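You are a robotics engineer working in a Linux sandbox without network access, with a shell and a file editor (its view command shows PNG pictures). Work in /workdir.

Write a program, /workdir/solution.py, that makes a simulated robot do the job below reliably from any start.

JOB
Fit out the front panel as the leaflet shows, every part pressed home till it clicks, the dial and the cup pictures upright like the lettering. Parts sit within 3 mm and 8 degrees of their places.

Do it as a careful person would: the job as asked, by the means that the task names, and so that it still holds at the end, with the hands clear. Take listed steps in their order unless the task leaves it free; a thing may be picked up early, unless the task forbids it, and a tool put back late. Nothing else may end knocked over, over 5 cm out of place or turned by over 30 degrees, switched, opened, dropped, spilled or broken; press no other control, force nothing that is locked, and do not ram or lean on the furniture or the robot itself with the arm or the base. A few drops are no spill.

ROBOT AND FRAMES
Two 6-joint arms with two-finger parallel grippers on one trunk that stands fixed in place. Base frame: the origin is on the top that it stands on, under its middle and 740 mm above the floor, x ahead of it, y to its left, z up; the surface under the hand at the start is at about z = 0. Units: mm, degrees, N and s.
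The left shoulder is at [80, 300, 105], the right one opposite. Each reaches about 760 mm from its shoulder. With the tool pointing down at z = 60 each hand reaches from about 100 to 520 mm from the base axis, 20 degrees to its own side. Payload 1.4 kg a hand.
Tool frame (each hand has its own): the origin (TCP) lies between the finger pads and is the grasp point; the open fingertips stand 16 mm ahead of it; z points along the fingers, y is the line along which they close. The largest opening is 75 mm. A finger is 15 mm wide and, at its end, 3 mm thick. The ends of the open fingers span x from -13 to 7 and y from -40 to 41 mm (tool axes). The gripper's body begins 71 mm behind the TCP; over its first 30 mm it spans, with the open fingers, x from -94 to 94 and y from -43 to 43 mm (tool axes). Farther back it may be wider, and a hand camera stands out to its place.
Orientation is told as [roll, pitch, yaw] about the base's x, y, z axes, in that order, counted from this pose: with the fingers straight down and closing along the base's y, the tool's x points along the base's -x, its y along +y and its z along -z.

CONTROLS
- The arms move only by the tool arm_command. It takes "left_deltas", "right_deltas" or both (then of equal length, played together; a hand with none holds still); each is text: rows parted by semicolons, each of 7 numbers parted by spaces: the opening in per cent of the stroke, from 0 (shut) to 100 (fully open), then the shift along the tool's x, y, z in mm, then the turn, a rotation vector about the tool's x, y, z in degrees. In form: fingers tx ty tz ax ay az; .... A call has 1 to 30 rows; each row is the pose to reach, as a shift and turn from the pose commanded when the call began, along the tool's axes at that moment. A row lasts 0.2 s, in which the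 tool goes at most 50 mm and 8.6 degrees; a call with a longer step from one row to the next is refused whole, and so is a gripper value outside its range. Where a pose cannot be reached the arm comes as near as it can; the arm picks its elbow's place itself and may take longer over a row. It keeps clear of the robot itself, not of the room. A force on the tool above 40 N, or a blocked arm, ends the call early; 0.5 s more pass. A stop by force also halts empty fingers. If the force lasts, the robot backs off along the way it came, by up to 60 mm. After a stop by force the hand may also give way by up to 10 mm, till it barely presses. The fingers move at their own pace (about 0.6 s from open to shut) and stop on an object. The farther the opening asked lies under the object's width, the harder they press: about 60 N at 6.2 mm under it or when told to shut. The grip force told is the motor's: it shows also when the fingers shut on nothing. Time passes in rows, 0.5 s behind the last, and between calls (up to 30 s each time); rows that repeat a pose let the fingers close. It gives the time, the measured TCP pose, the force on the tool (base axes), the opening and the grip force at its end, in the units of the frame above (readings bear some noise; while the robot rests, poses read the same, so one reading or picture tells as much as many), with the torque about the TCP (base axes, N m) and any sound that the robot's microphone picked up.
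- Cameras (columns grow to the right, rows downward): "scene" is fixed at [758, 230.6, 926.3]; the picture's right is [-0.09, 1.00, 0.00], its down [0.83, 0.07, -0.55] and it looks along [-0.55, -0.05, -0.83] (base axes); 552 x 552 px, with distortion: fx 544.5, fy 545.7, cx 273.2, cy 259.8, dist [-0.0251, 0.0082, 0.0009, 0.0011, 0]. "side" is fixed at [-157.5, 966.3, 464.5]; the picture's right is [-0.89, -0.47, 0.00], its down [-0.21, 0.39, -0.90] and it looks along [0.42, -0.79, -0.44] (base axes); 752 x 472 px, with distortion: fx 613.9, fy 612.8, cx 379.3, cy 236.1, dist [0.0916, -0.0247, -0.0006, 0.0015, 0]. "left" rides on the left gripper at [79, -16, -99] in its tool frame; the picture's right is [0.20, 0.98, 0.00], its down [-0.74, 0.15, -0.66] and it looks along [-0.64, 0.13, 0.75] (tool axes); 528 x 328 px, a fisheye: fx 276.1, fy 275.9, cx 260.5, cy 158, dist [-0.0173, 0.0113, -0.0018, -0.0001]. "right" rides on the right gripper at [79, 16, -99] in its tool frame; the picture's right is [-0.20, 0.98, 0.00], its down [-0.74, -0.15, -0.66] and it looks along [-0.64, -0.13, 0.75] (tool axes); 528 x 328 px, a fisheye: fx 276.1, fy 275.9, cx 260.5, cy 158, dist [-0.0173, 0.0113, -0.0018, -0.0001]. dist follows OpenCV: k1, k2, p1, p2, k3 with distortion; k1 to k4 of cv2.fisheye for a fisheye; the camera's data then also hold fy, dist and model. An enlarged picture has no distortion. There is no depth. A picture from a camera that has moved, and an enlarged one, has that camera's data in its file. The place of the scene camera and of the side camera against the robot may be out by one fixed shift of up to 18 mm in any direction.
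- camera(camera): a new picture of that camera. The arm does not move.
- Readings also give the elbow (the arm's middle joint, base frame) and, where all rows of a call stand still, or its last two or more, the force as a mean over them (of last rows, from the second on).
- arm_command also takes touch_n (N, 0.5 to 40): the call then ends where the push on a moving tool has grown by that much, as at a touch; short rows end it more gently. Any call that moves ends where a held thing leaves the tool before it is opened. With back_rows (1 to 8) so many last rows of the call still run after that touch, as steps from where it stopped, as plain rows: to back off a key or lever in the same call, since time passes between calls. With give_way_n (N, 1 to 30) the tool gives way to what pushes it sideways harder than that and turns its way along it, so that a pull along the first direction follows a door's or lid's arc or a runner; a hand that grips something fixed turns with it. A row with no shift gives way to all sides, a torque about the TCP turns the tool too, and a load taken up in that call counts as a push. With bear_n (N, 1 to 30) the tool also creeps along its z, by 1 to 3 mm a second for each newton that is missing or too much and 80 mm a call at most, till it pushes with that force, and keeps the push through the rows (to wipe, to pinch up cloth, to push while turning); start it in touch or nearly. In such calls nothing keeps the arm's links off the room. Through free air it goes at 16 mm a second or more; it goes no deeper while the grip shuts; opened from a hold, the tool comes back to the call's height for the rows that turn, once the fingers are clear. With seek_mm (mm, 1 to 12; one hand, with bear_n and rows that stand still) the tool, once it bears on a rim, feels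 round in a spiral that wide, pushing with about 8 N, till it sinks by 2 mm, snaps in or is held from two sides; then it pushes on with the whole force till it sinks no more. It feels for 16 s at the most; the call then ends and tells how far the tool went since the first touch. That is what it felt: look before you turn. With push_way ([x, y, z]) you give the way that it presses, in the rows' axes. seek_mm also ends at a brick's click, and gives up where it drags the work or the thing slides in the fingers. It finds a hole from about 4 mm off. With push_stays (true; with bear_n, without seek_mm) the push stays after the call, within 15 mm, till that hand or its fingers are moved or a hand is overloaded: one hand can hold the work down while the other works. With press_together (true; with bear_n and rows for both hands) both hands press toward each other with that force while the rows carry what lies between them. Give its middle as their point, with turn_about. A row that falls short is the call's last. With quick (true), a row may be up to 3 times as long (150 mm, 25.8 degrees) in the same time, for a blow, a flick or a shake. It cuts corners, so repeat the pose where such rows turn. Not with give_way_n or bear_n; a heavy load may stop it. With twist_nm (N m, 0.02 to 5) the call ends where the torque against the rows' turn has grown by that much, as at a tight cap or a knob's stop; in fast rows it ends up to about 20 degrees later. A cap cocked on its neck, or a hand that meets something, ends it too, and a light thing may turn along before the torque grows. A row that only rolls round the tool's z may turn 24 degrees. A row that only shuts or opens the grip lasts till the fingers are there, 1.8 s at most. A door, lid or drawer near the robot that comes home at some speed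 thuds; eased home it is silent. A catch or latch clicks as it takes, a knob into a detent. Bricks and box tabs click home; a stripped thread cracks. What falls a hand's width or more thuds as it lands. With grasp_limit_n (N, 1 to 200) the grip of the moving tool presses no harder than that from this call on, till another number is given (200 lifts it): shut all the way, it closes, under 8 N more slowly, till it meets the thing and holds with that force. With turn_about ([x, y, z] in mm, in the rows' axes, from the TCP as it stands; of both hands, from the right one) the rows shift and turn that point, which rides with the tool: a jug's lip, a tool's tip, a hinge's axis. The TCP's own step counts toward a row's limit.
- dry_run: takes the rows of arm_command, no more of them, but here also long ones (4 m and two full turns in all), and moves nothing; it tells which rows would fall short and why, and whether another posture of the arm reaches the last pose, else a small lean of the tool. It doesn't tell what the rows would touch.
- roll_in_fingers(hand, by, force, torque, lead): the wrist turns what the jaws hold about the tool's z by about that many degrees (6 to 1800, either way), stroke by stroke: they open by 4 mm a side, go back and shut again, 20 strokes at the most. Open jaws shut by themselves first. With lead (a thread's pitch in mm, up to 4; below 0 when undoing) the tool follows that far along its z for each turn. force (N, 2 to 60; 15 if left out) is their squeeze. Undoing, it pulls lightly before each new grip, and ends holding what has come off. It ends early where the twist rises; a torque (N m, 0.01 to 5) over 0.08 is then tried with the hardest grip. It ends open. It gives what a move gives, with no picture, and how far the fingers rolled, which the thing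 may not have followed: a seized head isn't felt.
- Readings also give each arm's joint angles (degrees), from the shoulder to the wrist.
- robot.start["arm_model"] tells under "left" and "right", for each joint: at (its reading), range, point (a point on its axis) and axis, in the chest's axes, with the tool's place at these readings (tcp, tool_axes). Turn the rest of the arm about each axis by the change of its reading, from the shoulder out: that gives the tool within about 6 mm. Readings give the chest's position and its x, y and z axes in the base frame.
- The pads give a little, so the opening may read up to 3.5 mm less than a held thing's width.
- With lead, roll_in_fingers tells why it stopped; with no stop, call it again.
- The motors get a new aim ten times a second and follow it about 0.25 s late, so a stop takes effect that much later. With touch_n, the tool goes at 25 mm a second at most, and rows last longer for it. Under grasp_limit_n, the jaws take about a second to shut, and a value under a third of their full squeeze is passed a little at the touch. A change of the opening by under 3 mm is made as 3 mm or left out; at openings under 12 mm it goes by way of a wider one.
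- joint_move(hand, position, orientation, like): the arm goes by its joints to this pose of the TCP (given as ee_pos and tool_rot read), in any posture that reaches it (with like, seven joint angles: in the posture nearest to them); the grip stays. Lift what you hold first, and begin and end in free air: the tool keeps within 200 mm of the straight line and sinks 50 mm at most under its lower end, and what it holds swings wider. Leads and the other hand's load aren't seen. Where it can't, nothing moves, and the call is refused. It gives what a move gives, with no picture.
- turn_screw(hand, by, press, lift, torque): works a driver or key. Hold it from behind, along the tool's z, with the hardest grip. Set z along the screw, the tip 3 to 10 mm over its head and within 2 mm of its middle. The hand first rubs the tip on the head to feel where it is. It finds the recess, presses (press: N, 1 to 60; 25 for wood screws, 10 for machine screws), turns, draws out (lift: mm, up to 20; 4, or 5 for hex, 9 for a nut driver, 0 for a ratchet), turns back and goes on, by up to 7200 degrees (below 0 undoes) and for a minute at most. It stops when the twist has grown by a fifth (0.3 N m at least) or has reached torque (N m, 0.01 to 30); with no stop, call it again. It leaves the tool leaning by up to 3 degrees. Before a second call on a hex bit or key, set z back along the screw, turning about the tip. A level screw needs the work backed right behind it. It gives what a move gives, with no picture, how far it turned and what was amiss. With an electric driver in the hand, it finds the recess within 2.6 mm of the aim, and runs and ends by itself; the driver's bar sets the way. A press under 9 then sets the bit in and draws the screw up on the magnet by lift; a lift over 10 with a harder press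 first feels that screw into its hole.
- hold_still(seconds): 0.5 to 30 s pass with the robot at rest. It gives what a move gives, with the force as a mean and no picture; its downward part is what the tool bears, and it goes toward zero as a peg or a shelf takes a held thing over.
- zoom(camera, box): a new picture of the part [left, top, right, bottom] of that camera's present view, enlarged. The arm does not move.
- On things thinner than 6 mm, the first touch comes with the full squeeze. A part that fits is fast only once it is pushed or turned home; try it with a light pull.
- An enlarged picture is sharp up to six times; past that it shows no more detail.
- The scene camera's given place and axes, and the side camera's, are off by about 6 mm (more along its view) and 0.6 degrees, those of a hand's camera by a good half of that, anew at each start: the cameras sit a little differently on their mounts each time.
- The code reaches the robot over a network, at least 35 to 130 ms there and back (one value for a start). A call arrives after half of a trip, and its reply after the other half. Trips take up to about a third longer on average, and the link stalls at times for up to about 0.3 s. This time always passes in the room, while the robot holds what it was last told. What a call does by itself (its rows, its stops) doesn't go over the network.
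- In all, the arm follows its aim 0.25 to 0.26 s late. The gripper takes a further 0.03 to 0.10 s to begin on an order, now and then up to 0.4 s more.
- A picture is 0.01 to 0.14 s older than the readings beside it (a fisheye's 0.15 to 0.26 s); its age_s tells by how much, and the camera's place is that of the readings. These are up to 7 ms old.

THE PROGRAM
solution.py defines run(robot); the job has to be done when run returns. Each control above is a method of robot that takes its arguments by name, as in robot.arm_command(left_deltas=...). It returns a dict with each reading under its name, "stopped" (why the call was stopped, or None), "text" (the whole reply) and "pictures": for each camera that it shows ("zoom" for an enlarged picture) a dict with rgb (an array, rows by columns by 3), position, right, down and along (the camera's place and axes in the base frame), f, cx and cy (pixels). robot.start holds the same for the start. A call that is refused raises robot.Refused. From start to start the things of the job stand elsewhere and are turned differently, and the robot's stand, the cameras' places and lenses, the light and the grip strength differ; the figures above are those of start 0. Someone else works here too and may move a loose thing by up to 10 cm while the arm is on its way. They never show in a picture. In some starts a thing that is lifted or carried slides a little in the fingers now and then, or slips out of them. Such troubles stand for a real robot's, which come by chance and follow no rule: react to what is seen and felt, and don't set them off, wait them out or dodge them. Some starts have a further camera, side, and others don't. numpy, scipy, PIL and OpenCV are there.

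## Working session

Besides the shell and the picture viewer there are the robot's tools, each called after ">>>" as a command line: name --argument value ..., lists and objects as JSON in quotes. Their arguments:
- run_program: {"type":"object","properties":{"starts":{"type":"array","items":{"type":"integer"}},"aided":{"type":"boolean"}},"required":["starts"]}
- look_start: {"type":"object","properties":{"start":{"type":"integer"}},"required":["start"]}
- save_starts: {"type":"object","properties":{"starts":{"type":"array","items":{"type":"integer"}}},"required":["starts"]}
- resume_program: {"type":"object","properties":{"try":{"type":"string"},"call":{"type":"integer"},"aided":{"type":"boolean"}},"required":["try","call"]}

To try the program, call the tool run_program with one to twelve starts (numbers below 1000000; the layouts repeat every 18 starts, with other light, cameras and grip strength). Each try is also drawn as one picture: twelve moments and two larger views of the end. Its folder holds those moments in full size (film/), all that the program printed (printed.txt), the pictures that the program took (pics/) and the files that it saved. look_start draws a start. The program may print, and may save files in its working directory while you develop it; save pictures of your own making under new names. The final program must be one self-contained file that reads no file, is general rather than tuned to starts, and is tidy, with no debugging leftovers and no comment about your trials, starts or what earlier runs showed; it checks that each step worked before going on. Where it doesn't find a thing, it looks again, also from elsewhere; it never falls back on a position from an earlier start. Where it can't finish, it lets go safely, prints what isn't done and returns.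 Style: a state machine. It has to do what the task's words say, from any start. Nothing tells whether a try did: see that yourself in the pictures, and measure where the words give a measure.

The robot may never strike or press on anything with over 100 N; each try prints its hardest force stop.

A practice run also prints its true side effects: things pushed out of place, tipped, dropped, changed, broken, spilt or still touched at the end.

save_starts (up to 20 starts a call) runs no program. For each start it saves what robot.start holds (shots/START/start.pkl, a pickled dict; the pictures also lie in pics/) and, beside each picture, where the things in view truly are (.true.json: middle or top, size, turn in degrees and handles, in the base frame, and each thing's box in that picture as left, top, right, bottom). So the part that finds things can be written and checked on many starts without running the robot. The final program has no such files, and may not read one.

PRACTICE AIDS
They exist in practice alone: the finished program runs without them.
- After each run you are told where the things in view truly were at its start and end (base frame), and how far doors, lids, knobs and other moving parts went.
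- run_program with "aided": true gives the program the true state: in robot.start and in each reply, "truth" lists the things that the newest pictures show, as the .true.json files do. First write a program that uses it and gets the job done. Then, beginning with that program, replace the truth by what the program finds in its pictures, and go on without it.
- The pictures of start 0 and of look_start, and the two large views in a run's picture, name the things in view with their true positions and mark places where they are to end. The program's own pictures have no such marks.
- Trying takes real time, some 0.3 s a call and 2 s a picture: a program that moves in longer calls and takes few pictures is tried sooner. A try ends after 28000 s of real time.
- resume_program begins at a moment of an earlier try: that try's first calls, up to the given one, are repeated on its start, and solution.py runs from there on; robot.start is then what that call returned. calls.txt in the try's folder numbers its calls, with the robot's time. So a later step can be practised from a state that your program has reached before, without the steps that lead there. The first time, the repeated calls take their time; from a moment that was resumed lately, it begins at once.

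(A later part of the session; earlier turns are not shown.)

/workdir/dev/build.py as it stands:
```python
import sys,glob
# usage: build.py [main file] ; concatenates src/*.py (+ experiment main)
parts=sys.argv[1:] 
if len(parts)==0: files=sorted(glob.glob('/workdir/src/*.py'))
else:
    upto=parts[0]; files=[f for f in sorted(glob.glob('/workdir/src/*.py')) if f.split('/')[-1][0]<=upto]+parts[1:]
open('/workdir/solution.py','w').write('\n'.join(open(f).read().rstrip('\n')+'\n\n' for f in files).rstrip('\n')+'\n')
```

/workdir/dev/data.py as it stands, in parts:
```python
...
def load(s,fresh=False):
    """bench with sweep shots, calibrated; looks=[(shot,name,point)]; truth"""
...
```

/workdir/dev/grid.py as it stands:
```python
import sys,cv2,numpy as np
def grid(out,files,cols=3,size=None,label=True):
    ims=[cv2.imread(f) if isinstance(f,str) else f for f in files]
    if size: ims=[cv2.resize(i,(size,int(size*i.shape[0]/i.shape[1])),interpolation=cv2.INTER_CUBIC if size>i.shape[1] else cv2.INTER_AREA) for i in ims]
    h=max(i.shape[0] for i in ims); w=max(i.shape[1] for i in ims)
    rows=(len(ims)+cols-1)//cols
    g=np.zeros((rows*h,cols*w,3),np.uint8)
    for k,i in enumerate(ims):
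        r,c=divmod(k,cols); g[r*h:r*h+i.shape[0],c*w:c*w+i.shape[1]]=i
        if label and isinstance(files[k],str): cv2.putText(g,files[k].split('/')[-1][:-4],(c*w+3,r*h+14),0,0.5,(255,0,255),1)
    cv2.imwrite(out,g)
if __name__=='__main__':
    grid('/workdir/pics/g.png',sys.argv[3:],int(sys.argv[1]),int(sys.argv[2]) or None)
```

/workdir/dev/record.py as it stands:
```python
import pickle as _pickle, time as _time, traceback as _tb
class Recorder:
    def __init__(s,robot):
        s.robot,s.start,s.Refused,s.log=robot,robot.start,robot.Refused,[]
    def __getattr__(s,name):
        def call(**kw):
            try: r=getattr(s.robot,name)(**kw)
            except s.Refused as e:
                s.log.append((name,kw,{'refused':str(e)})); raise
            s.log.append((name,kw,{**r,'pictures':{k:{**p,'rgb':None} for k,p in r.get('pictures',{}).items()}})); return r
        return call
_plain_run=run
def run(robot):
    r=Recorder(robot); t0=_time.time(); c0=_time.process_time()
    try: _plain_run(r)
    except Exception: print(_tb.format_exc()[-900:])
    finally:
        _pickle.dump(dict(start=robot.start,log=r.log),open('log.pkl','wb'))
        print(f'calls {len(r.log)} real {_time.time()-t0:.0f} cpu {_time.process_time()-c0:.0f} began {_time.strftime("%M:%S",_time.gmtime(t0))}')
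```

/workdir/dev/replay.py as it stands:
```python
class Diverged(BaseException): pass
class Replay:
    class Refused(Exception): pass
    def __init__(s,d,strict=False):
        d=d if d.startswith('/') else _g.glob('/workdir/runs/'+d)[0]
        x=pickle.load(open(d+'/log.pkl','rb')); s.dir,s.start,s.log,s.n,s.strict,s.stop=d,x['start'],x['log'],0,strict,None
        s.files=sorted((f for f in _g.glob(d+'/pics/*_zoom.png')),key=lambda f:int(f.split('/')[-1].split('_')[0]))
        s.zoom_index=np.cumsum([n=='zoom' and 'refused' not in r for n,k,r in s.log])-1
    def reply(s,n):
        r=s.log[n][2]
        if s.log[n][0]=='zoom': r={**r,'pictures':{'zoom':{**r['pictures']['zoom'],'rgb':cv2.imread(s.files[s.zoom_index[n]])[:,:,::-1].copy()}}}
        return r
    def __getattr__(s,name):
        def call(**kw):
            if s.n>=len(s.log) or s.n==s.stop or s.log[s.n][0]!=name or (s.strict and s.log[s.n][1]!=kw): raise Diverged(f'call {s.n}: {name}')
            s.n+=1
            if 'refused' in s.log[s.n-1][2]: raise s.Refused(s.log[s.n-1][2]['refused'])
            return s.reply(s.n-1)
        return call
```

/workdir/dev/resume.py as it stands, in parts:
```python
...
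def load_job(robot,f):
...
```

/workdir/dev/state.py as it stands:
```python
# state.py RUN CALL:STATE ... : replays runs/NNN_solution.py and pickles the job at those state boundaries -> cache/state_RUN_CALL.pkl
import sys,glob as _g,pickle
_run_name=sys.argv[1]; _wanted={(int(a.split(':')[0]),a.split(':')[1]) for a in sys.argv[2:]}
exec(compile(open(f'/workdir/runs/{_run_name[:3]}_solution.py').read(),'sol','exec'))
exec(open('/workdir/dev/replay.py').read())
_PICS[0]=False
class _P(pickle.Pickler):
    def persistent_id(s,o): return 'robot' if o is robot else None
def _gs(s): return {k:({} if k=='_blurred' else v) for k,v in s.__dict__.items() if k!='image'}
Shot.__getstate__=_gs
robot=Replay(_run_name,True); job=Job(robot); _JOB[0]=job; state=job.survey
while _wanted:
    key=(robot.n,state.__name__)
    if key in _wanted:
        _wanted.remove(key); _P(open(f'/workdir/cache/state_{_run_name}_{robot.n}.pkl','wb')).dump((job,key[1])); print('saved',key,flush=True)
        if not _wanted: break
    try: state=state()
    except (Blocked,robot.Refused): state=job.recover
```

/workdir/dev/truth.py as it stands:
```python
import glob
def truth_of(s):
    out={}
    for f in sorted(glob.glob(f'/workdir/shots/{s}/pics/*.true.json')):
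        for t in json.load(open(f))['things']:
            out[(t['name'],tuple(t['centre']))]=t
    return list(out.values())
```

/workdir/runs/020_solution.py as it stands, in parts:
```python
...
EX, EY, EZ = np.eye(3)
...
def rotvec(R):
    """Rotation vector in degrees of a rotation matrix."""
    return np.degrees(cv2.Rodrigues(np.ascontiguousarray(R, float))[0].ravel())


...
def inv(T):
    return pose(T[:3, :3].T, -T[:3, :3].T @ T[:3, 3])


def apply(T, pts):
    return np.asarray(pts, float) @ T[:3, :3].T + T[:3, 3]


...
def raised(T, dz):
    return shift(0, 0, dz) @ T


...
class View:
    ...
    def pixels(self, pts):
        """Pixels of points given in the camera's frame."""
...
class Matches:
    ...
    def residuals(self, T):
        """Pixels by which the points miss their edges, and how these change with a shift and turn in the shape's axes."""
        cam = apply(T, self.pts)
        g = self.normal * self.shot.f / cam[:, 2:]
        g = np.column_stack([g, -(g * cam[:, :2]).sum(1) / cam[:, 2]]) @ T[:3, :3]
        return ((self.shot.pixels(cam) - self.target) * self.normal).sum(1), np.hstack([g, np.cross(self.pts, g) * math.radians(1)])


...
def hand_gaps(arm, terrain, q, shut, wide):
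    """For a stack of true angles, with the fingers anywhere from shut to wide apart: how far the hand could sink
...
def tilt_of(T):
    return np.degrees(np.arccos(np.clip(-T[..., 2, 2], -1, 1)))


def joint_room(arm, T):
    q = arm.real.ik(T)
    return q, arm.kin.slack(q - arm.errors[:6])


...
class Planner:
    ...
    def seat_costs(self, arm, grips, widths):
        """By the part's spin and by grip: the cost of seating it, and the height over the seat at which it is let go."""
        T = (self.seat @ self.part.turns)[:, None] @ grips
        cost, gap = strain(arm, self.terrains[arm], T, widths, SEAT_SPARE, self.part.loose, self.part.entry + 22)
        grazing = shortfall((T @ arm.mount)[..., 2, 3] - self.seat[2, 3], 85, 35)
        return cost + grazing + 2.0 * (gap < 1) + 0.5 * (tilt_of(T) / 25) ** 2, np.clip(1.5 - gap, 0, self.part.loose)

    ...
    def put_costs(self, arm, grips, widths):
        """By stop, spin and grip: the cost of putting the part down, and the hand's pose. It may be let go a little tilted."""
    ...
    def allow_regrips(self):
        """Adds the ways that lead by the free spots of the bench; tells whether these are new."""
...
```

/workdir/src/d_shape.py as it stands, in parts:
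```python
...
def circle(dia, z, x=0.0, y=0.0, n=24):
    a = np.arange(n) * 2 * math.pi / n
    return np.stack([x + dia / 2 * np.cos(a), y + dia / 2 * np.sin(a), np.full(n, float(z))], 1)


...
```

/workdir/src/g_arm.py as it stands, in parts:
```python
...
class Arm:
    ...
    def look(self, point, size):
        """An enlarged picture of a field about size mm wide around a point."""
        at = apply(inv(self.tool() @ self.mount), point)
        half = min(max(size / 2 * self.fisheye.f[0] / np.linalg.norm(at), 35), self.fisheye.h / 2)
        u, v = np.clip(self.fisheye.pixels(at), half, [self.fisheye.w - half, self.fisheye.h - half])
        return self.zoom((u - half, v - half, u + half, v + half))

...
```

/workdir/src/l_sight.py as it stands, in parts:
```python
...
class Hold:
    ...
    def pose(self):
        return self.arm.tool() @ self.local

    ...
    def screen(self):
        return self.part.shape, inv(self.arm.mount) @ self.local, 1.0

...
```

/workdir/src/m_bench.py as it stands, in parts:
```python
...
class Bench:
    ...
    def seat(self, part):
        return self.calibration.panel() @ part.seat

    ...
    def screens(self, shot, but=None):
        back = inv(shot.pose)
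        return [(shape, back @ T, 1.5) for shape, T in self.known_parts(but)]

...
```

```bash
cd /workdir; for s in 0 14 3 9; do dev/st 020_start$s; done; cat dev/resume.py dev/mkr.sh dev/lib.py
```

```text
surv take 
105 [white cap] ok
130 [yellow cap] ok
161 [green cap] appr gras carr alig inse chec pres *snap chec 
208 [blue cap] ok
233 [red cap] ok
263 [gauge left] appr gras carr alig inse chec pres *snap chec 
308 [orange lens] appr gras carr set_ seek ok
359 [green lens] appr gras carr set_ seek appr gras carr alig inse chec pres *snap chec 
418 [rocker left] appr gras carr set_ seek appr gras carr alig inse alig inse alig inse alig inse chec pres *snap chec 
536 [steam knob] ok
565 [water knob] ok
599 [left t] fini repo 

surv take 
115 [white cap] ok
144 [yellow cap] ok
166 [green cap] ok
199 [blue cap] ok
226 [red cap] ok
257 [gauge left] ok
296 [orange lens] appr gras carr alig inse alig inse alig inse alig inse alig inse alig inse alig inse alig inse mist carr set_ seek appr gras carr alig inse chec pres *snap chec 
476 [green lens] appr gras carr alig inse chec pres *snap chec 
522 [rocker right] appr gras carr alig inse chec pres *snap chec 
564 [steam knob] ok
598 [water knob] ok
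624 [right t] fini repo 

surv take 
109 [white cap] appr gras carr set_ seek appr gras carr set_ seek appr gras carr alig mist carr alig mist carr set_ seek ok
224 [yellow cap] ok
257 [green cap] appr gras carr alig inse chec pres *snap chec 
302 [blue cap] appr !!Blocked(out of reach)@303 reco seek appr !!Blocked(out of reach)@309 reco seek appr !!Blocked(out of reach)@315 reco seek appr !!Blocked(out of reach)@321 reco seek appr !!Blocked(out of reach)@327 reco seek appr gras carr set_ seek appr gras carr set_ seek ok
401 [red cap] ok
436 [gauge left] ok
467 [orange lens] ok
508 [green lens] appr gras carr set_ seek appr gras carr alig inse chec pres *snap chec 
564 [rocker right] appr gras carr alig inse chec pres *snap chec 
606 [steam knob] ok
637 [water knob] ok
663 [right t] fini repo 

surv take 
122 [white cap] appr gras carr set_ seek appr gras carr alig inse chec pres chec pres chec pres *snap chec 
218 [yellow cap] ok
248 [green cap] ok
299 [blue cap] appr seek ok
343 [red cap] appr seek appr gras carr set_ seek appr gras carr alig mist carr alig mist carr set_ seek ok
444 [gauge left] ok
481 [orange lens] appr seek appr gras carr alig inse chec pres *snap chec 
530 [green lens] appr gras carr alig inse chec pres *snap chec 
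577 [rocker left] appr gras carr set_ seek appr gras carr alig find carr set_ seek appr gras carr alig inse chec pres *snap chec 
661 [steam knob] ok
685 [water knob] ok
713 [right t] fini repo 

# dev only: goes on from a pickled job (STATE_FILE is set by dev/mkr.sh)
def _ss(s,d): s.__dict__.update(d); s.image=s.rgb.astype(np.float32)*s.gain
Shot.__setstate__=_ss
def load_job(robot,f):
    class U(_pickle.Unpickler):
        def persistent_load(s,x): return robot
        def find_class(s,m,n): return globals()[n] if m=='__main__' else super().find_class(m,n)
    job,name=U(open(f,'rb')).load()
    for p,fresh in zip(job.bench.parts,parts_in_order()):
        for k,v in fresh.__dict__.items():
            if k not in ('pose','handled','home'): setattr(p,k,v)
    _JOB[0]=job
    return job,name
def _plain_run(robot):
    job,name=load_job(robot,STATE_FILE)
    if 'experiment' in globals(): return experiment(job)
    job.survey=getattr(job,name); job.run()
#!/bin/sh
# mkr.sh RUN CALL [experiment file]
cd /workdir && python3 dev/build.py z dev/debug.py dev/record.py dev/resume.py $3 && echo "STATE_FILE='/workdir/cache/state_$1_$2.pkl'" >> solution.py
import glob as _g, pickle, json, os, sys, time
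for _f in sorted(_g.glob('/workdir/src/*.py')):
    exec(compile(open(_f).read(),_f,'exec'))
sys.path.insert(0,'/workdir/dev')
from grid import grid
np.set_printoptions(precision=2,suppress=True,linewidth=170)
exec(open('/workdir/dev/vis.py').read())
exec(open('/workdir/dev/bundle.py').read())
exec(open('/workdir/dev/replay.py').read())
exec(open('/workdir/dev/truth.py').read())
```

```bash
cd /workdir; time python3 dev/state.py 020_start7 163:carry 196:carry; cat /tmp/s1.txt; ls dev/*.py | tr '\n' ' '
```

```text
saved (163, 'carry')
saved (196, 'carry')
saved (438, 'align')
dev/an_cal.py dev/an_err.py dev/arm0.py dev/build.py dev/bundle.py dev/cal_caps.py dev/cal_fing.py dev/cal_panel.py dev/cal_panel2.py dev/cal_panel3.py dev/cal_parts.py dev/crop.py dev/data.py dev/debug.py dev/ev_plan.py dev/ev_scale.py dev/ev_sight.py dev/ev_spots.py dev/ev_wrong.py dev/fit_body.py dev/grid.py dev/lib.py dev/mk_poses.py dev/probe.py dev/record.py dev/replay.py dev/resume.py dev/state.py dev/truth.py dev/vis.py dev/x1.py dev/x2.py dev/x20.py dev/x3.py dev/x4.py dev/x5.py dev/x6.py dev/x7.py dev/x8.py dev/x9.py dev/xlib.py 
real	1m8.023s
user	1m6.473s
sys	0m1.085s
```

```bash
cd /workdir; cat dev/xlib.py; cat dev/replay.py | head -50; cat dev/ev_plan.py
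```

```text
import pickle
np.set_printoptions(precision=1,suppress=True,linewidth=170)
exec(open('/workdir/dev/vis.py').read()) if False else None
LOG=[]
def snap(shot,items,txt=''):
    im=shot.rgb[:,:,::-1].copy()
    for shape,T in items:
        e,s=shape.outline(inv(T)[:3,3],1.2); P=apply(T,shape.on_edges(e,s)[0]); P=P[P[:,2]>10]
        for u in shot.pixels(P):
            if abs(u).max()<3000: cv2.circle(im,(int(u[0]*16),int(u[1]*16)),9,(255,0,255),-1,cv2.LINE_AA,4)
    cv2.putText(im,txt,(3,16),0,.55,(0,0,0),3); cv2.putText(im,txt,(3,16),0,.55,(0,255,255),1)
    cv2.imwrite(f'v{len(LOG):03d}.png',im); LOG.append(txt)
def goto(a,T):
    q=a.angles_for(T); up=a.angles_for(raised(a.tool(),max(0,110-a.tool()[2,3]))); up2=a.angles_for(raised(T,max(0,110-T[2,3])))
    return a.follow([x for x in (up,up2,q) if not np.isnan(x).any()])
def see_panel(a,cal,p,size=170,wide=False,screens=(),txt=None):
    shot=a.look(p,size); T0=inv(shot.T)@cal.panel(); rng=np.random.default_rng(0)
    sc=[(finger_shape(a.width),inv(a.mount),1.0)]+[(s,inv(a.mount)@G,1.0) for s,G in screens]
    pr=lambda T:offset_from(inv(T),inv(T0))/np.array([20,20,20,5,5,5.])
    starts=[T0]+([pose(rot(rng.normal(0,2,3)),rng.normal(0,5,3))@T0 for k in range(15)] if wide else [])
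    f=max((Fit([shot],PANEL,T,pr,(30,20,12,8,5,3) if wide else (14,8,5,3),3.0,sc) for T in starts),key=lambda f:f.support*f.count)
    ok=f.support>.5 and cal.update(shot,f)
    print('panel',round(f.support,2),f.count,ok,round(getattr(cal,'surprise',0),1),cal.place)
    return shot,f
def setup(robot):
    truth={}
    for t in robot.start['truth']: truth[t['name']+('2' if t['name'] in truth else '')]=t
    arms=[Arm(robot,h) for h in ('left','right')]; t=truth['front panel']; cal=Calibration(arms,t['centre'][0],t['centre'][1],t['yaw'])
    for a in arms:
        a.anchor(); a.follow([np.array([a.side*70,-10,88,95,0,0.])]); print(a.find_fingers(),a.mount[:3,3])
    rng=np.random.default_rng(2)
    for a in arms:
        n=0
        while n<4:
            p=apply(cal.panel(),[rng.uniform(-150,150),rng.uniform(-10,10),0]); R=rot((0,0,rng.uniform(-180,180)))@TOOL_DOWN@rot((rng.uniform(-15,15),rng.uniform(-30,10),0))
            T=pose(R,p+[0,0,80])@shift(20,0,0); q=a.angles_for(T)
            if a.kin.slack(q)<5 or (T@a.mount)[2,3]<150: continue
            goto(a,T); see_panel(a,cal,apply(a.tool()@a.mount,[0,-25,150]),170,True); n+=1
        a.follow([np.array([a.q[0],-10,88,95,0,0.]),np.array([a.side*70,-10,88,95,0,0.])])
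    return truth,arms,cal
def fit_part(a,shape,W,sig,n=20,size=90):
    shot=a.look(W[:3,3],size); T0=inv(shot.T)@W; rng=np.random.default_rng(0); sc=[(finger_shape(a.width),inv(a.mount),.7)]
    fr=shot.T[:3,:3].T
    f=max((Fit([shot],shape,pose(p=fr@(rng.normal(0,1,3)*sig[:3]*.6*(k>0)))@T0,near(T0,sig,fr),(20,10,5,3),1.0,sc) for k in range(n)),key=lambda f:f.support)
    return shot,f,shot.T@f.T
def say(a,txt):
    r=a.reply; print(txt,'t',r['t'],'F',r[a.hand+'_contact_force'],'w',a.width,'stopped',r['stopped'],'|',' '.join(l for l in r['text'].split('\n') if not l.startswith(('left_','right_','chest','t:')))[:400])
class Diverged(BaseException): pass
class Replay:
    class Refused(Exception): pass
    def __init__(s,d,strict=False):
        d=d if d.startswith('/') else _g.glob('/workdir/runs/'+d)[0]
        x=pickle.load(open(d+'/log.pkl','rb')); s.dir,s.start,s.log,s.n,s.strict,s.stop=d,x['start'],x['log'],0,strict,None
        s.files=sorted((f for f in _g.glob(d+'/pics/*_zoom.png')),key=lambda f:int(f.split('/')[-1].split('_')[0]))
        s.zoom_index=np.cumsum([n=='zoom' and 'refused' not in r for n,k,r in s.log])-1
    def reply(s,n):
        r=s.log[n][2]
        if s.log[n][0]=='zoom': r={**r,'pictures':{'zoom':{**r['pictures']['zoom'],'rgb':cv2.imread(s.files[s.zoom_index[n]])[:,:,::-1].copy()}}}
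        return r
    def __getattr__(s,name):
        def call(**kw):
            if s.n>=len(s.log) or s.n==s.stop or s.log[s.n][0]!=name or (s.strict and s.log[s.n][1]!=kw): raise Diverged(f'call {s.n}: {name}')
            s.n+=1
            if 'refused' in s.log[s.n-1][2]: raise s.Refused(s.log[s.n-1][2]['refused'])
            return s.reply(s.n-1)
        return call
exec(open('/workdir/dev/data.py').read())
POSES=pickle.load(open('/workdir/cache/poses.pkl','rb'))
def f(s):
    b,looks,truth=load(s); b.map_ground(); out=[]
    for k,T in POSES[s].items(): b.parts[k].pose=T
    b.map_ground()
    for a in b.arms: a.q=b.parked(a)
    for k,part in enumerate(b.parts):
        if part.pose is None: out.append(f'{k}:none'); continue
        t0=time.time(); txt=f'{k}:'
        v=min(viewpoint(a,b.terrain(a),part.pose[:3,3])[0] for a in b.arms)
        if v>30: txt+=f'[view {v:.0f}]'
        pl=Planner(part,b.seat(part),{a:b.terrain(a,part) for a in b.arms},b.free_spots(part))
        for n in range(5):
            c=pl.pick(part.pose)
            if c is None: txt+='NOPICK'; break
            a,T,o=c; part.pose; w=Hold.__new__(Hold); lo=inv(T)@part.pose; be=math.degrees(math.atan2(lo[1,1],lo[1,0])); w=min(part.pinches,key=lambda p:abs(wrap(2*(p[0]-be))))[1]; a.opening=a.width=o; cp=strain(a,pl.terrains[a],T[None],w,PICK_SPARE)[0][0]
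            q=a.angles_for(raised(T,LIFT)); 
            if route(a,b.terrain(a),q) is None: txt+='!route'
            a.q=q; a.width=a.opening=w; G=inv(part.pose)@T; r=pl.carry(a,G,w); txt+=f"{a.hand[0]}{tilt_of(T):.0f}({cp:.0f})"
            if r is None: txt+='NOCARRY'; break
            q=a.angles_for(raised(r[1],part.entry+22 if r[0]=='seat' else LIFT))
            if route(a,b.terrain(a,part),q,inv(G)[:3,3]) is None: txt+='!route'
            a.q=q
            if r[0]=='seat': txt+=f">S{tilt_of(r[1]):.0f}({pl.seat_costs(a,G[None],w)[0].min():.0f})"+(f'rel{r[2]:.0f}' if r[2] else ''); break
            W=r[1]@inv(G); part.pose=pose(part.nearest_rest(W[:3,:3]),W[:3,3]); part.pose[2,3]-=apply(part.pose,part.shape.verts)[:,2].min(); txt+=f'>P{tilt_of(r[1]):.0f} '
        part.home=True; out.append(txt+(f' {time.time()-t0:.0f}s' if time.time()-t0>4 else ''))
    return f'{s} '+' | '.join(out)
for o in pmap(f,[int(x) for x in sys.argv[1:]] or range(18)): print(o)
```

```bash
cd /workdir; cat > dev/st_lib.py <<'E'
# offline work on a pickled job: J=job_at('020_start7',163)
exec(open('/workdir/dev/lib.py').read())
import pickle as _pickle
_JOB=[None]
exec(open('/workdir/dev/resume.py').read())
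def job_at(run,call):
    r=Replay(run); r.n=call
    return load_job(r,f'/workdir/cache/state_{run}_{call}.pkl')[0]
E
cat > /tmp/a.py <<'E'
exec(open('/workdir/dev/st_lib.py').read())
for c in (163,196):
    j=job_at('020_start7',c); pl=j.planner; h=j.hold; a=j.arm; G=inv(h.local)
    print(c,'spots',np.array(pl.spots), 'stops',None if pl.stops is None else len(pl.stops))
    print('local',h.local[:3,3],rotvec(h.local[:3,:3]),'seat cost',pl.seat_costs(a,G[None],h.width))
    T=pl.seat@G; q,room=joint_room(a,T[None]); print(q,room,hand_gaps(a,pl.terrains[a],q,20,26), joint_room(a,raised(T[None],28.7)))
    pl.allow_regrips(); put,hands=pl.put_costs(a,G[None],h.width); print(np.isfinite(put).sum(),put.size,np.sort(pl.stop_values)[:5])
    hs=hands.reshape(-1,4,4); k=(hs[:,2,2]<-.45)&(abs(hs[:,2,1])<.55); q,room=joint_room(a,hs[k]); ok=room>3; print(k.sum(),ok.sum())
    g=hand_gaps(a,pl.terrains[a],q[ok],20,34); print([np.round(np.percentile(x,[0,50,100]),1) for x in g], tilt_of(hs[k][ok])[:20])
E
python3 /tmp/a.py
```

```text
163 spots [[ 250.  428.    0.]
 [ 292.  502.    0.]
 [ 368.  538.    0.]
 [ 286. -256.    0.]
 [ 366. -286.    0.]
 [ 430. -334.    0.]
 [ 100.  106.    0.]
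 [ 120.  128.    0.]] stops 576
local [-0.78 -0.03 22.16] [  -1.17 -134.43    0.25] seat cost (array([[inf]]), array([[1.5]]))
[[ -48.89    6.23  105.24   87.59  -42.2  -116.98]] [2.11] (array([0.36]), array([-4.89]), array([-2.7])) (array([[ -48.89,    4.24,  100.57,   94.26,  -42.2 , -116.98]]), array([2.11]))
0 576 [14. 14. 14. 14. 14.]
192 55
[array([-28.4,   8.5,   8.5]), array([-28.4,   8.5,   8.5]), array([-500.6,  -16.8,   -6.8])] [55.56 55.56 55.56 55.56 54.44 54.44 54.44 54.44 54.44 54.44 55.56 55.56 55.56 55.56 55.56 55.56 54.44 54.44 54.44 54.44]
196 spots [[ 250.  428.    0.]
 [ 292.  502.    0.]
 [ 368.  538.    0.]
 [ 286. -256.    0.]
 [ 366. -286.    0.]
 [ 430. -334.    0.]
 [ 100.  106.    0.]
 [ 120.  128.    0.]] stops 576
local [ 0.72 -0.06 16.88] [   0.44 -136.06   -0.18] seat cost (array([[22.19]]), array([[3.5]]))
[[ -46.79    5.38  105.95   85.95  -41.05 -115.34]] [3.75] (array([-1.62]), array([-1.74]), array([0.25])) (array([[ -46.79,    3.4 ,  101.24,   92.64,  -41.05, -115.34]]), array([3.75]))
0 576 [14. 14. 14. 14. 14.]
192 55
[array([-35.4,   6.1,   6.1]), array([-35.4,   6.1,   6.1]), array([-498.9,  -28. ,   -5. ])] [53.94 53.94 53.94 53.94 56.06 56.06 56.06 56.06 56.06 56.06 53.94 53.94 53.94 53.94 53.94 53.94 56.06 56.06 56.06 56.06]
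```

```bash
cd /workdir; cat > /tmp/a.py <<'E'
exec(open('/workdir/dev/st_lib.py').read())
j=job_at('020_start1',438); b=j.bench; arm=j.arm
shot=arm.look(b.seat(j.part)[:3,3]+10*EZ,170)
fit=b.calibration.fit(shot,b.screens(shot,j.part)+[j.hold.screen()])
m=fit.matches[0]; r=m.residuals(fit.T)[0]; s=np.minimum(1,m.weight/.5)*np.exp(-.5*(r/1.2)**2); cam=apply(fit.T,m.pts)
print(fit.support,fit.count,shot.f,shot.w,np.sqrt(np.diag(fit.cov)), (shot.pose@fit.T@j.part.seat-b.seat(j.part))[:3,3])
for lo in range(50,500,50):
    k=(cam[:,2]>=lo)&(cam[:,2]<lo+50)
    if k.any(): print(lo,k.sum(),s[k].mean().round(2),np.abs(r[k]).mean().round(2),m.weight[k].mean().round(2))
im=shot.rgb[:,:,::-1].copy()
for u,x in zip(shot.pixels(cam),s): cv2.circle(im,(int(u[0]),int(u[1])),2,(0,int(255*x),int(255*(1-x))),-1)
cv2.imwrite('pics/g.png',im)
E
python3 /tmp/a.py; cat src/e_models.py | sed -n 1,127p
```

```text
0.4767112127110672 202 [337.9 337.9] 528 [0.61 0.85 0.64 0.31 0.22 0.26] [2.03 1.76 0.35]
50 35 0.74 0.71 0.74
100 42 0.74 0.66 0.65
150 33 0.48 1.14 0.34
200 35 0.22 1.13 0.16
250 33 0.27 0.83 0.17
300 22 0.29 1.52 0.18
450 2 0.47 0.69 0.28
# --------------------------------------------------------------------------- the parts, the panel and the hand
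def cup(x, half, foot, top):
    """The outlines of a cup picture: its body without the handle, and its saucer."""
    return [[(x - foot, -3.9), (x + foot, -3.9), (x + half, top), (x - half, top)],
            [(x - half, -5.9), (x + half, -5.9), (x + half, -4.8), (x - half, -4.8)]]


CAP_PICTURES = {
    "white": ("ink", cup(-0.45, 4.6, 2.7, 1.4)),
    "yellow": ("ink", cup(-0.45, 4.6, 2.7, 5.4)),
    "green": ("white", cup(-4.75, 2.95, 1.75, 1.4) + cup(3.85, 2.95, 1.75, 1.4)),
    "blue": ("white", cup(-4.75, 2.95, 1.75, 5.4) + cup(3.85, 2.95, 1.75, 5.4)),
    "red": ("white", [[(-3.8, -3.8), (3.8, -3.8), (3.8, 3.8), (-3.8, 3.8)]]),
}


def cap_shape(colour):
    ink, outlines = CAP_PICTURES[colour]
    rings = [bevelled(20.1, 18.1, -8.5, 0.01), bevelled(21.8, 19.8, -7.6, 0.85), bevelled(21.8, 19.8, 7.6, 0.85), bevelled(20.1, 18.1, 8.5, 0.01)]
    return Shape([Solid(colour, rings)], [Mark(ink, flat(o, 8.5)) for o in outlines])


def gauge_shape():
    def needle(*points):
        return Mark("red", flat(points, 15.9) @ rot((0, 0, 225)).T, closed=False)
    return Shape([Solid("black", lathe([(42.8, -17.5), (45.8, -16), (45.8, 4.6)], 16)),
                  Solid("chrome", lathe([(54, 4.6), (54, 15.3), (51.7, 16.9)], 32), opaque=False),
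                  Solid("chrome", lathe([(54, 4.6), (54, 13.6)], 16), outlined=False)],
                 [Mark("white", circle(47.2, 14.6, n=32)), needle((3, -0.7), (16, -0.35)), needle((16, 0.35), (3, 0.7)),
                  needle((-3, 0.9), (-6.2, 0.9), (-6.2, -0.9), (-3, -0.9))])


DIAL_Z, DIAL_CELL, DIAL_SPAN = 14.6, 0.4, np.arange(-60, 61) * 0.4


def dial_ink():
    """What is printed on the gauge's dial, from 0 to 1, on the cells of DIAL_SPAN; rows run along y."""
    ink = np.zeros((484, 484), np.uint8)

    def stroke(bearing, near_end, far_end, mm):
        way = np.array([math.cos(math.radians(bearing)), -math.sin(math.radians(bearing))])
        cv2.line(ink, *(tuple(int(v) for v in 242 + 10 * r * way) for r in (near_end, far_end)), 255, int(mm * 10))
    for k in range(21):
        stroke(225 - 13.5 * k, 19.5 if k % 5 else 17.2, 21.6, 0.4)
    for ends in ((0, 0, 4.7), (-5, 0, 1.6), (0, 7, 1.2), (7, 17, 0.6)):
        stroke(225, *ends)
    for text, x, y, width in (("0", -8.8, -8.5, 3.8), ("4", -11.4, 4.7, 4), ("8", -0.1, 12.3, 3.8), ("12", 11.2, 4.7, 7.6), ("16", 8.6, -8.4, 7.6), ("bar", 0, -13.3, 11)):
        glyphs = cv2.putText(np.zeros((90, 200), np.uint8), text, (10, 70), cv2.FONT_HERSHEY_SIMPLEX, 2.2, 255, 5)
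        left, top, w, h = cv2.boundingRect(glyphs)
        patch = ink[int(215 - 10 * y):, int(242 + 10 * x - 5 * width):][:54, :int(10 * width)]
        np.maximum(patch, cv2.resize(glyphs[top:top + h, left:left + w], patch.shape[::-1]), out=patch)
    return cv2.resize(ink[::-1].astype(np.float32) / 255, (121, 121), interpolation=cv2.INTER_AREA)


DIAL_INK = dial_ink()


def lens_shape(tone):
    return Shape([Solid("black", lathe([(9, -17), (11.5, -15.5), (11.5, 3)], 16)),
                  Solid("chrome", lathe([(18, 3), (18, 4.8)], 16), outlined=False),
                  Solid(tone, lathe([(16.5, 4.8), (16.5, 14.2), (11.9, 16.3), (5, 17)], 16))])


def rocker_shape():
    def paddle(side):
        foot = rect(21, 14, 7.5, 0, 7 * side)
        return Solid("red", [foot, np.array([[x, y, 14 + 2.5 * abs(y) / 14] for x, y, _ in foot])])
    flange = [bevelled(24.3, 32.2, 3.5, 0.01), bevelled(26.8, 34.7, 4.75, 1.25), bevelled(26.8, 34.7, 6.25, 1.25), bevelled(24.3, 32.2, 7.5, 0.01)]
    return Shape([Solid("black", [rect(18.8, 26.8, -16.4), rect(21.2, 29.2, -15.2), rect(21.2, 29.2, 3.5)]),
                  Solid("black", flange), paddle(1), paddle(-1)])


def knob_shape():
    return Shape([Solid("brown", lathe([(42.1, -14), (42.3, 8.5), (33.2, 13)], 32))], [Mark("brown", circle(21.7, 14)[::-1])])


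@functools.lru_cache(None)
def finger_shape(opening):
    """Both fingers and the plate that carries them, in the tool's frame."""
    def ring(side, z):
        front, rear = np.interp(z, [-62, 10.3, 16], [9.4, 8.2, 7.1]), np.interp(z, [-62, -50.4, 5.3, 16], [-70, -61, -15, -4])
        inner, outer = np.interp(z, [-50.4, -12, 16], [2.7, 0.7, -0.2]), np.interp(z, [-50.4, -12, 16], [21.9, 6.3, 2.0])
        return rect(front - rear, outer - inner, z, (front + rear) / 2, side * (opening + inner + outer) / 2)
    solids = [Solid("dark", [rect(100, 130, z, -44) for z in (-100, -62)], outlined=False)]
    for side in (-1, 1):
        solids += [Solid("dark", [ring(side, z) for z in (-62, -50.4)], outlined=False),
                   Solid("dark", [ring(side, z) for z in (-50.4, -12)]), Solid("dark", [ring(side, z) for z in (-12, 5.3, 10.3, 16)])]
    return Shape(solids)


PANEL_TOP, BOARD_TOP = 34.0, 8.0
SOCKET_X, SHAFT_X = [-67.0, -36.0, -5.0, 26.0, 57.0], [-190.0, 190.0]


def panel_shape():
    """The bare panel: the origin is the middle of its top, x runs along the lettering."""
    solids = [Solid("steel", [rect(439.8, 109.1, z) for z in (-PANEL_TOP, 0)], outlined=False),
              Solid("black", [rect(164, 35.7, z, -5) for z in (0, 6.7)], opaque=False)]
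    solids += [Solid("black", [rect(8, 21, z, -82.5 + 31 * k) for z in (0, 6.7)], outlined=False) for k in range(6)]
    marks = [Mark("steel", rect(439.8, 109.1, 0)), Mark("steel", circle(49.1, 0, -125)[::-1], near_side=True),
             Mark("steel", rect(24.1, 32.45, 0, 141.8)[::-1], near_side=True)]
    marks += [Mark("gold", circle(6.1, 0.1, x, n=12)) for x in SOCKET_X]
    for side, x in zip((-1, 1), SHAFT_X):
        marks.append(Mark("steel", circle(14.8, 0, 100, 22 * side, 16)[::-1], near_side=True))
        solids += [Solid("gold", [circle(22.5, z, x, n=6) for z in (0, 5.3)]),
                   Solid("steel", [circle(7, z, x, n=8) for z in (5.3, 20)], outlined=False),
                   Solid("black", [rect(164, 7.35, z, -5, 14.2 * side) for z in (0, 6.7)], outlined=False)]
    return Shape(solids, marks)


PANEL = panel_shape()


def stand_shape(bases):
    """The mast at the origin and the feet of the arms."""
    solids = [Solid("dark", lathe([(108, 0), (108, 45), (76, 110)], 12)), Solid("dark", [circle(60, 50, 8, n=12), circle(60, 900, -290, n=12)])]
    for x, y, _ in bases:
        solids += [Solid("dark", [rect(80, 210, z, x, y) for z in (0, 10)]), Solid("dark", [circle(110, z, x, y, 12) for z in (0, 190)])]
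    return Shape(solids)


def leaflet_shape():
    """The leaflet on its stand: the origin is the middle of its foot, y points to the back."""
    return Shape([Solid("white", [rect(424, 196, 0, 0, 97), rect(424, 8, 268, 0, 138)])])


LEAFLET = leaflet_shape()
```

View /workdir/pics/g.png

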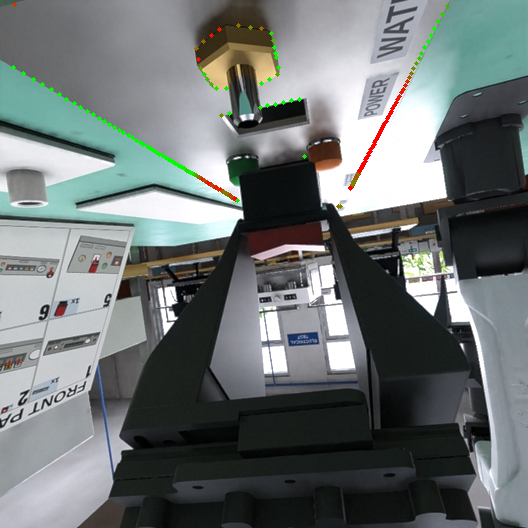

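```bash
cd /workdir; W=190 dev/lg 020_start9 "measure|seated|press|height|rub|plan|hold" 140 218 | cut -c1-170; echo; W=190 dev/lg 020_start14 "measure|seated|press|height|rub|plan|hold|lower" 296 372 | cut -c1-170
```

```text
149 hold True s0.60 a0.87 q0.41 sh0.9 w 21.10 off [0.5 -0.1 0.2 -0.1 0.6 0. ] at [1.6 -0.1 17.4] v31
149 plan seat tilt 39.48 [193.9 12.6 55.2] rel 1.90
151 measure p0.95/255 s0.94 a0.93 q0.68 sh0.9 foot [-4.8 0.7 23.7] rot [0.4 -0.1 0.8] at [1.8 -0.1 17.4] cal [-0.7 -1.6 3. ] v32
156 measure p0.94/276 s0.94 a0.93 q0.68 sh0.9 foot [1.7 -0.6 12.1] rot [-0.3 -0.4 -0.8] at [1.8 -0.1 17.4] cal [0.1 -0.9 2.8] v33
161 measure p0.95/280 s0.94 a0.92 q0.67 sh0.9 foot [1.1 -0.7 11.1] rot [-0.5 -0.6 -0.2] at [1.8 -0.1 17.4] cal [0. -1. 2.9] v34
161 height 11.10
162 height 3.82
162 height 3.82
162 height 3.82
163 height 3.85
166 measure p0.94/285 s0.94 a0.93 q0.68 sh0.9 foot [0. 0.4 3.7] rot [0.8 -0.2 -0.1] at [1.8 -0.1 17.5] cal [-1. -1. 0.1] v35
166 height 3.74
171 measure p0.94/293 cal [-0.1 -0.5 2. ] v36
171 seated s0.83 a0.83 q0.53 sh1.0 [0.7 3.1 3.1 1.4] [-0.6 0.2 3.1] clicks 0 v37
171 == press white cap left t 333.00
174 measure p0.95/304 cal [2.6 -0.5 0.3] v38
178 press 9 F [-3.3 -0.3 18.7] enc [1.2 -1.8 14.7] clicks 0 w 20.80
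179 press 15 F [-2.2 -0.1 21.9] enc [0.1 -5.3 9.1] clicks 0 w 20.80
180 press 21 F [-3.2 -0.5 26.8] enc [-1.2 -6.4 4.9] clicks 0 w 20.80
181 press 26 F [-2.7 0. 30. ] enc [-1.4 -7.7 3.3] clicks 0 w 21.10
182 press 29 F [-3. -1.1 33.8] enc [-0.8 -9.9 0.4] clicks 0 w 20.80
183 press 32 F [-3.4 1.5 35. ] enc [-1.3 -10.5 -0.4] clicks 0 w 20.80
187 measure p0.93/273 cal [2. -0.7 0.8] v39
187 seated s0.49 a0.73 q0.29 sh1.0 [1.6 0.5 2.6 0.7] [-0.5 -1.5 0.5] clicks 0 v40
189 measure p0.93/361 cal [2.6 0.2 -0.3] v41
189 seated s0.42 a0.65 q0.22 sh0.9 [0.3 0.9 0.2 4.8] [-0.2 0.3 0.9] clicks 0 v42
189 == press white cap left t 362.20
191 measure p0.95/240 cal [2.5 -0.1 0.2] v43
197 press 9 F [-0.5 -2.6 18.8] enc [1.5 -3.2 10.4] clicks 0 w 0.00
198 press 15 F [-2.4 -0.1 23.1] enc [1.8 -4. 9.6] clicks 0 w 0.00
199 press 21 F [-1.5 -0.2 27.7] enc [0.1 -5.5 5.7] clicks 0 w 0.00
200 press 26 F [-1.5 -1.9 32.4] enc [0.2 -5.8 4.1] clicks 0 w 0.00
201 press 29 F [0. -3.6 37.1] enc [0.2 -6.2 3.8] clicks 0 w 0.00
205 measure p0.96/341 cal [2.1 0.1 0.1] v44
205 seated s0.37 a0.79 q0.23 sh1.0 [0.1 2.6 0.7 6.3] [0. 0.1 2.6] clicks 0 v45
207 measure p0.97/275 cal [2.1 -0.4 -0.7] v46
207 seated s0.54 a0.79 q0.35 sh0.9 [0.2 1.7 1.7 1.3] [-0.1 -0.2 1.7] clicks 0 v47
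207 == press white cap left t 391.70
209 measure p0.96/285 cal [0.9 -1. -0.8] v48
212 press 9 F [2.3 -0.9 17.8] enc [-0.1 -0.4 13.6] clicks 0 w 0.00
213 press 15 F [-0.2 -1.9 14.6] enc [-0.5 -1. 11.8] clicks 0 w 0.00
214 press 21 F [0.3 0.9 25.9] enc [-2.3 -1.4 6. ] clicks 1 w 0.00 heard: snap
218 measure p0.97/261 cal [0.8 -0.7 -0.6] v49
218 seated s0.80 a0.87 q0.57 sh0.9 [0.6 1.7 1.3 0.1] [-0.2 -0.6 1.7] clicks 1 v50

296 measure p0.99/173 cal [-1.6 1.4 0.7] v61
296 seated s0.85 a0.93 q0.72 sh0.9 [0.2 -0.9 0.9 0. ] [-0.2 -0.1 -0.9] clicks 1 v62
304 hold True s0.72 a0.88 q0.37 sh0.9 w 15.40 off [1.3 -0. 0.1 -0. -0.1 -0. ] at [0.2 -0. 22.7] v64
304 plan seat tilt 39.46 [207.1 -142.8 48.4] rel 8.29
306 measure p0.96/190 s0.62 a0.86 q0.31 sh0.9 foot [0.1 -0.6 41.9] rot [0.6 0.3 -0. ] at [0.1 -0. 22.7] cal [0. -0.1 0.2] v65
312 measure p0.95/180 s0.68 a0.82 q0.35 sh0.9 foot [1.8 2.6 26.6] rot [0.2 -1.8 0. ] at [0.4 0.1 21.8] cal [-0.2 0.3 0.1] v66
317 measure p0.96/178 s0.71 a0.87 q0.35 sh0.9 foot [-0.4 2.6 23.9] rot [0.7 0.4 -0. ] at [0.2 -0. 22.7] cal [-0.5 0.5 0.4] v67
317 height 23.90
318 height 22.29
319 rub
319 height 21.03
321 measure p0.96/183 s0.61 a0.84 q0.30 sh0.9 foot [-5.1 1.5 23.1] rot [-2.1 3.6 -0. ] at [0.4 0.1 22.7] cal [-0.6 0.8 0.4] v68
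321 height 23.01
321 lower 2.10
323 measure p0.96/188 s0.69 a0.86 q0.35 sh0.9 foot [-2. 3.5 26.5] rot [2. 0.7 -0. ] at [-0.6 -0.1 24.5] cal [-0.1 0.1 0.1] v69
328 measure p0.97/184 s0.66 a0.85 q0.33 sh0.9 foot [-0.7 2. 25.6] rot [2. 0.1 -0. ] at [-0.6 -0.1 24.5] cal [0.4 -0.3 0.5] v70
333 measure p0.96/180 s0.68 a0.87 q0.34 sh0.9 foot [0.9 2.5 24.5] rot [1.9 -0.6 -0. ] at [-0.6 -0.1 24.5] cal [0.2 -0.4 0.6] v71
336 measure p0.96/181 s0.68 a0.87 q0.34 sh0.9 foot [0.4 2.4 25.2] rot [2.2 -0.4 -0. ] at [-0.6 -0.1 24.5] cal [-0. -0.2 0.2] v72
336 height 25.20
337 height 17.76
338 rub
338 height 16.70
340 measure p0.95/176 s0.71 a0.87 q0.36 sh0.9 foot [-2.7 -1.3 17.7] rot [-1.6 2. -0. ] at [-0.6 -0.1 24.5] cal [-0.7 -0. 0.5] v73
340 height 17.65
340 lower -1.65
342 measure p0.96/185 s0.66 a0.86 q0.33 sh0.9 foot [-0.4 3.4 30.3] rot [3.5 -0.3 -0. ] at [0.2 0.1 23. ] cal [-0.1 -0.1 0.4] v74
347 measure p0.96/178 s0.68 a0.84 q0.33 sh0.9 foot [1.9 1.8 24.5] rot [2.2 -0.9 -0. ] at [0.2 0.1 23.1] cal [0.3 -0.7 0.3] v75
352 measure p0.96/177 s0.74 a0.86 q0.36 sh0.9 foot [2.7 2.3 24.4] rot [2.4 -1.3 -0. ] at [0.2 0.1 23.1] cal [0.2 -0.3 0.2] v76
352 height 24.40
353 height 21.04
354 rub
354 height 19.85
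356 measure p0.95/179 s0.68 a0.85 q0.34 sh0.9 foot [-2.2 -0.4 21.3] rot [-0.9 2.4 -0. ] at [0.1 0.1 23.1] cal [0.1 -1.1 0.3] v77
356 height 21.26
356 lower 0.88
358 measure p0.97/184 s0.72 a0.86 q0.35 sh0.9 foot [3.1 4.8 27.6] rot [3.6 -1.7 -0. ] at [-0.3 0. 23.8] cal [-0. -0.2 0.3] v78
364 measure p0.95/184 s0.66 a0.83 q0.32 sh0.9 foot [-3.2 1.1 25.8] rot [1.7 -0. -0. ] at [-0.3 0. 23.9] cal [0.8 -1. 0.5] v79
369 measure p0.96/182 s0.74 a0.86 q0.37 sh0.9 foot [-2. 2.3 25.7] rot [1.6 -0.4 -0. ] at [-0.3 0. 23.9] cal [0.2 -0.3 0.2] v80
369 height 25.70
370 height 18.16
371 rub
371 height 17.49
```

```bash
cd /workdir; python3 dev/grid.py 4 400 runs/020_start9/v35.jpg runs/020_start9/v37.jpg runs/020_start9/v38.jpg runs/020_start9/v40.jpg; python3 - <<'E'
import pickle
x=pickle.load(open('/workdir/runs/020_start9/log.pkl','rb'))['log']
for n in range(165,186):
    name,kw,r=x[n]
    if name=='arm_command':
        rows=kw['left_deltas'].split(';') if 'left_deltas' in kw else kw['right_deltas'].split(';')
        print(n,list(kw)[0],len(rows),rows[-1].split()[0],r['t'],r['left_ee_pos'],r['left_grip_width'],r['left_grip_force'],r['right_grip_width'],r['stopped'])
    else: print(n,name)
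E
```

```text
165 zoom
166 left_deltas 2 0.000 328.6 [187.0, 11.1, 59.7] 21.1 50.5 74.9 None
167 left_deltas 3 37.467 329.8 [187.3, 12.1, 59.9] 27.7 0.1 74.9 None
168 left_deltas 6 37.467 331.6 [186.5, 12.7, 60.7] 28.1 0.1 74.9 None
169 left_deltas 4 37.467 333.0 [182.5, 15.4, 62.6] 28.1 0.4 74.9 None
170 zoom
171 joint_move
172 left_deltas 8 0.000 336.6 [199.5, 7.8, 96.0] 21.1 50.1 74.9 None
173 zoom
174 left_deltas 6 0.000 338.6 [201.0, 8.0, 79.3] 20.8 50.6 74.9 None
175 left_deltas 7 0.000 340.6 [201.1, 8.0, 79.2] 20.8 50.0 74.9 None
176 left_deltas 5 0.000 342.2 [201.5, 8.0, 79.0] 20.8 49.8 74.9 None
177 left_deltas 6 0.000 344.0 [199.6, 7.5, 76.9] 20.8 49.8 74.9 None
178 left_deltas 6 0.000 345.9 [196.3, 8.7, 71.3] 20.8 50.2 74.9 None
179 left_deltas 6 0.000 347.6 [195.3, 9.9, 67.0] 20.8 50.1 74.9 None
180 left_deltas 6 0.000 349.6 [194.1, 10.1, 65.4] 21.1 49.6 74.9 None
181 left_deltas 6 0.000 351.4 [191.9, 9.7, 62.6] 20.8 49.7 74.9 None
182 left_deltas 6 0.000 353.2 [191.4, 10.2, 61.8] 20.8 49.4 74.9 None
183 left_deltas 4 0.000 354.6 [195.6, 7.1, 70.7] 20.8 50.2 74.9 None
184 left_deltas 6 0.000 356.4 [199.9, 8.4, 81.1] 20.8 49.9 74.9 None
185 left_deltas 5 100.000 358.0 [201.7, 8.2, 109.6] 74.9 0.1 74.9 None[ WARN:0@0.007] global loadsave.cpp:275 findDecoder imread_('runs/020_start9/v35.jpg'): can't open/read file: check file path/integrity
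[ WARN:0@0.007] global loadsave.cpp:275 findDecoder imread_('runs/020_start9/v37.jpg'): can't open/read file: check file path/integrity
[ WARN:0@0.007] global loadsave.cpp:275 findDecoder imread_('runs/020_start9/v38.jpg'): can't open/read file: check file path/integrity
[ WARN:0@0.007] global loadsave.cpp:275 findDecoder imread_('runs/020_start9/v40.jpg'): can't open/read file: check file path/integrity
Traceback (most recent call last):
  File "/workdir/dev/grid.py", line 13, in <module>
    grid('/workdir/pics/g.png',sys.argv[3:],int(sys.argv[1]),int(sys.argv[2]) or None)
    ~~~~^^^^^^^^^^^^^^^^^^^^^^^^^^^^^^^^^^^^^^^^^^^^^^^^^^^^^^^^^^^^^^^^^^^^^^^^^^^^^^
  File "/workdir/dev/grid.py", line 4, in grid
    if size: ims=[cv2.resize(i,(size,int(size*i.shape[0]/i.shape[1])),interpolation=cv2.INTER_CUBIC if size>i.shape[1] else cv2.INTER_AREA) for i in ims]
                                              ^^^^^^^
AttributeError: 'NoneType' object has no attribute 'shape'
```

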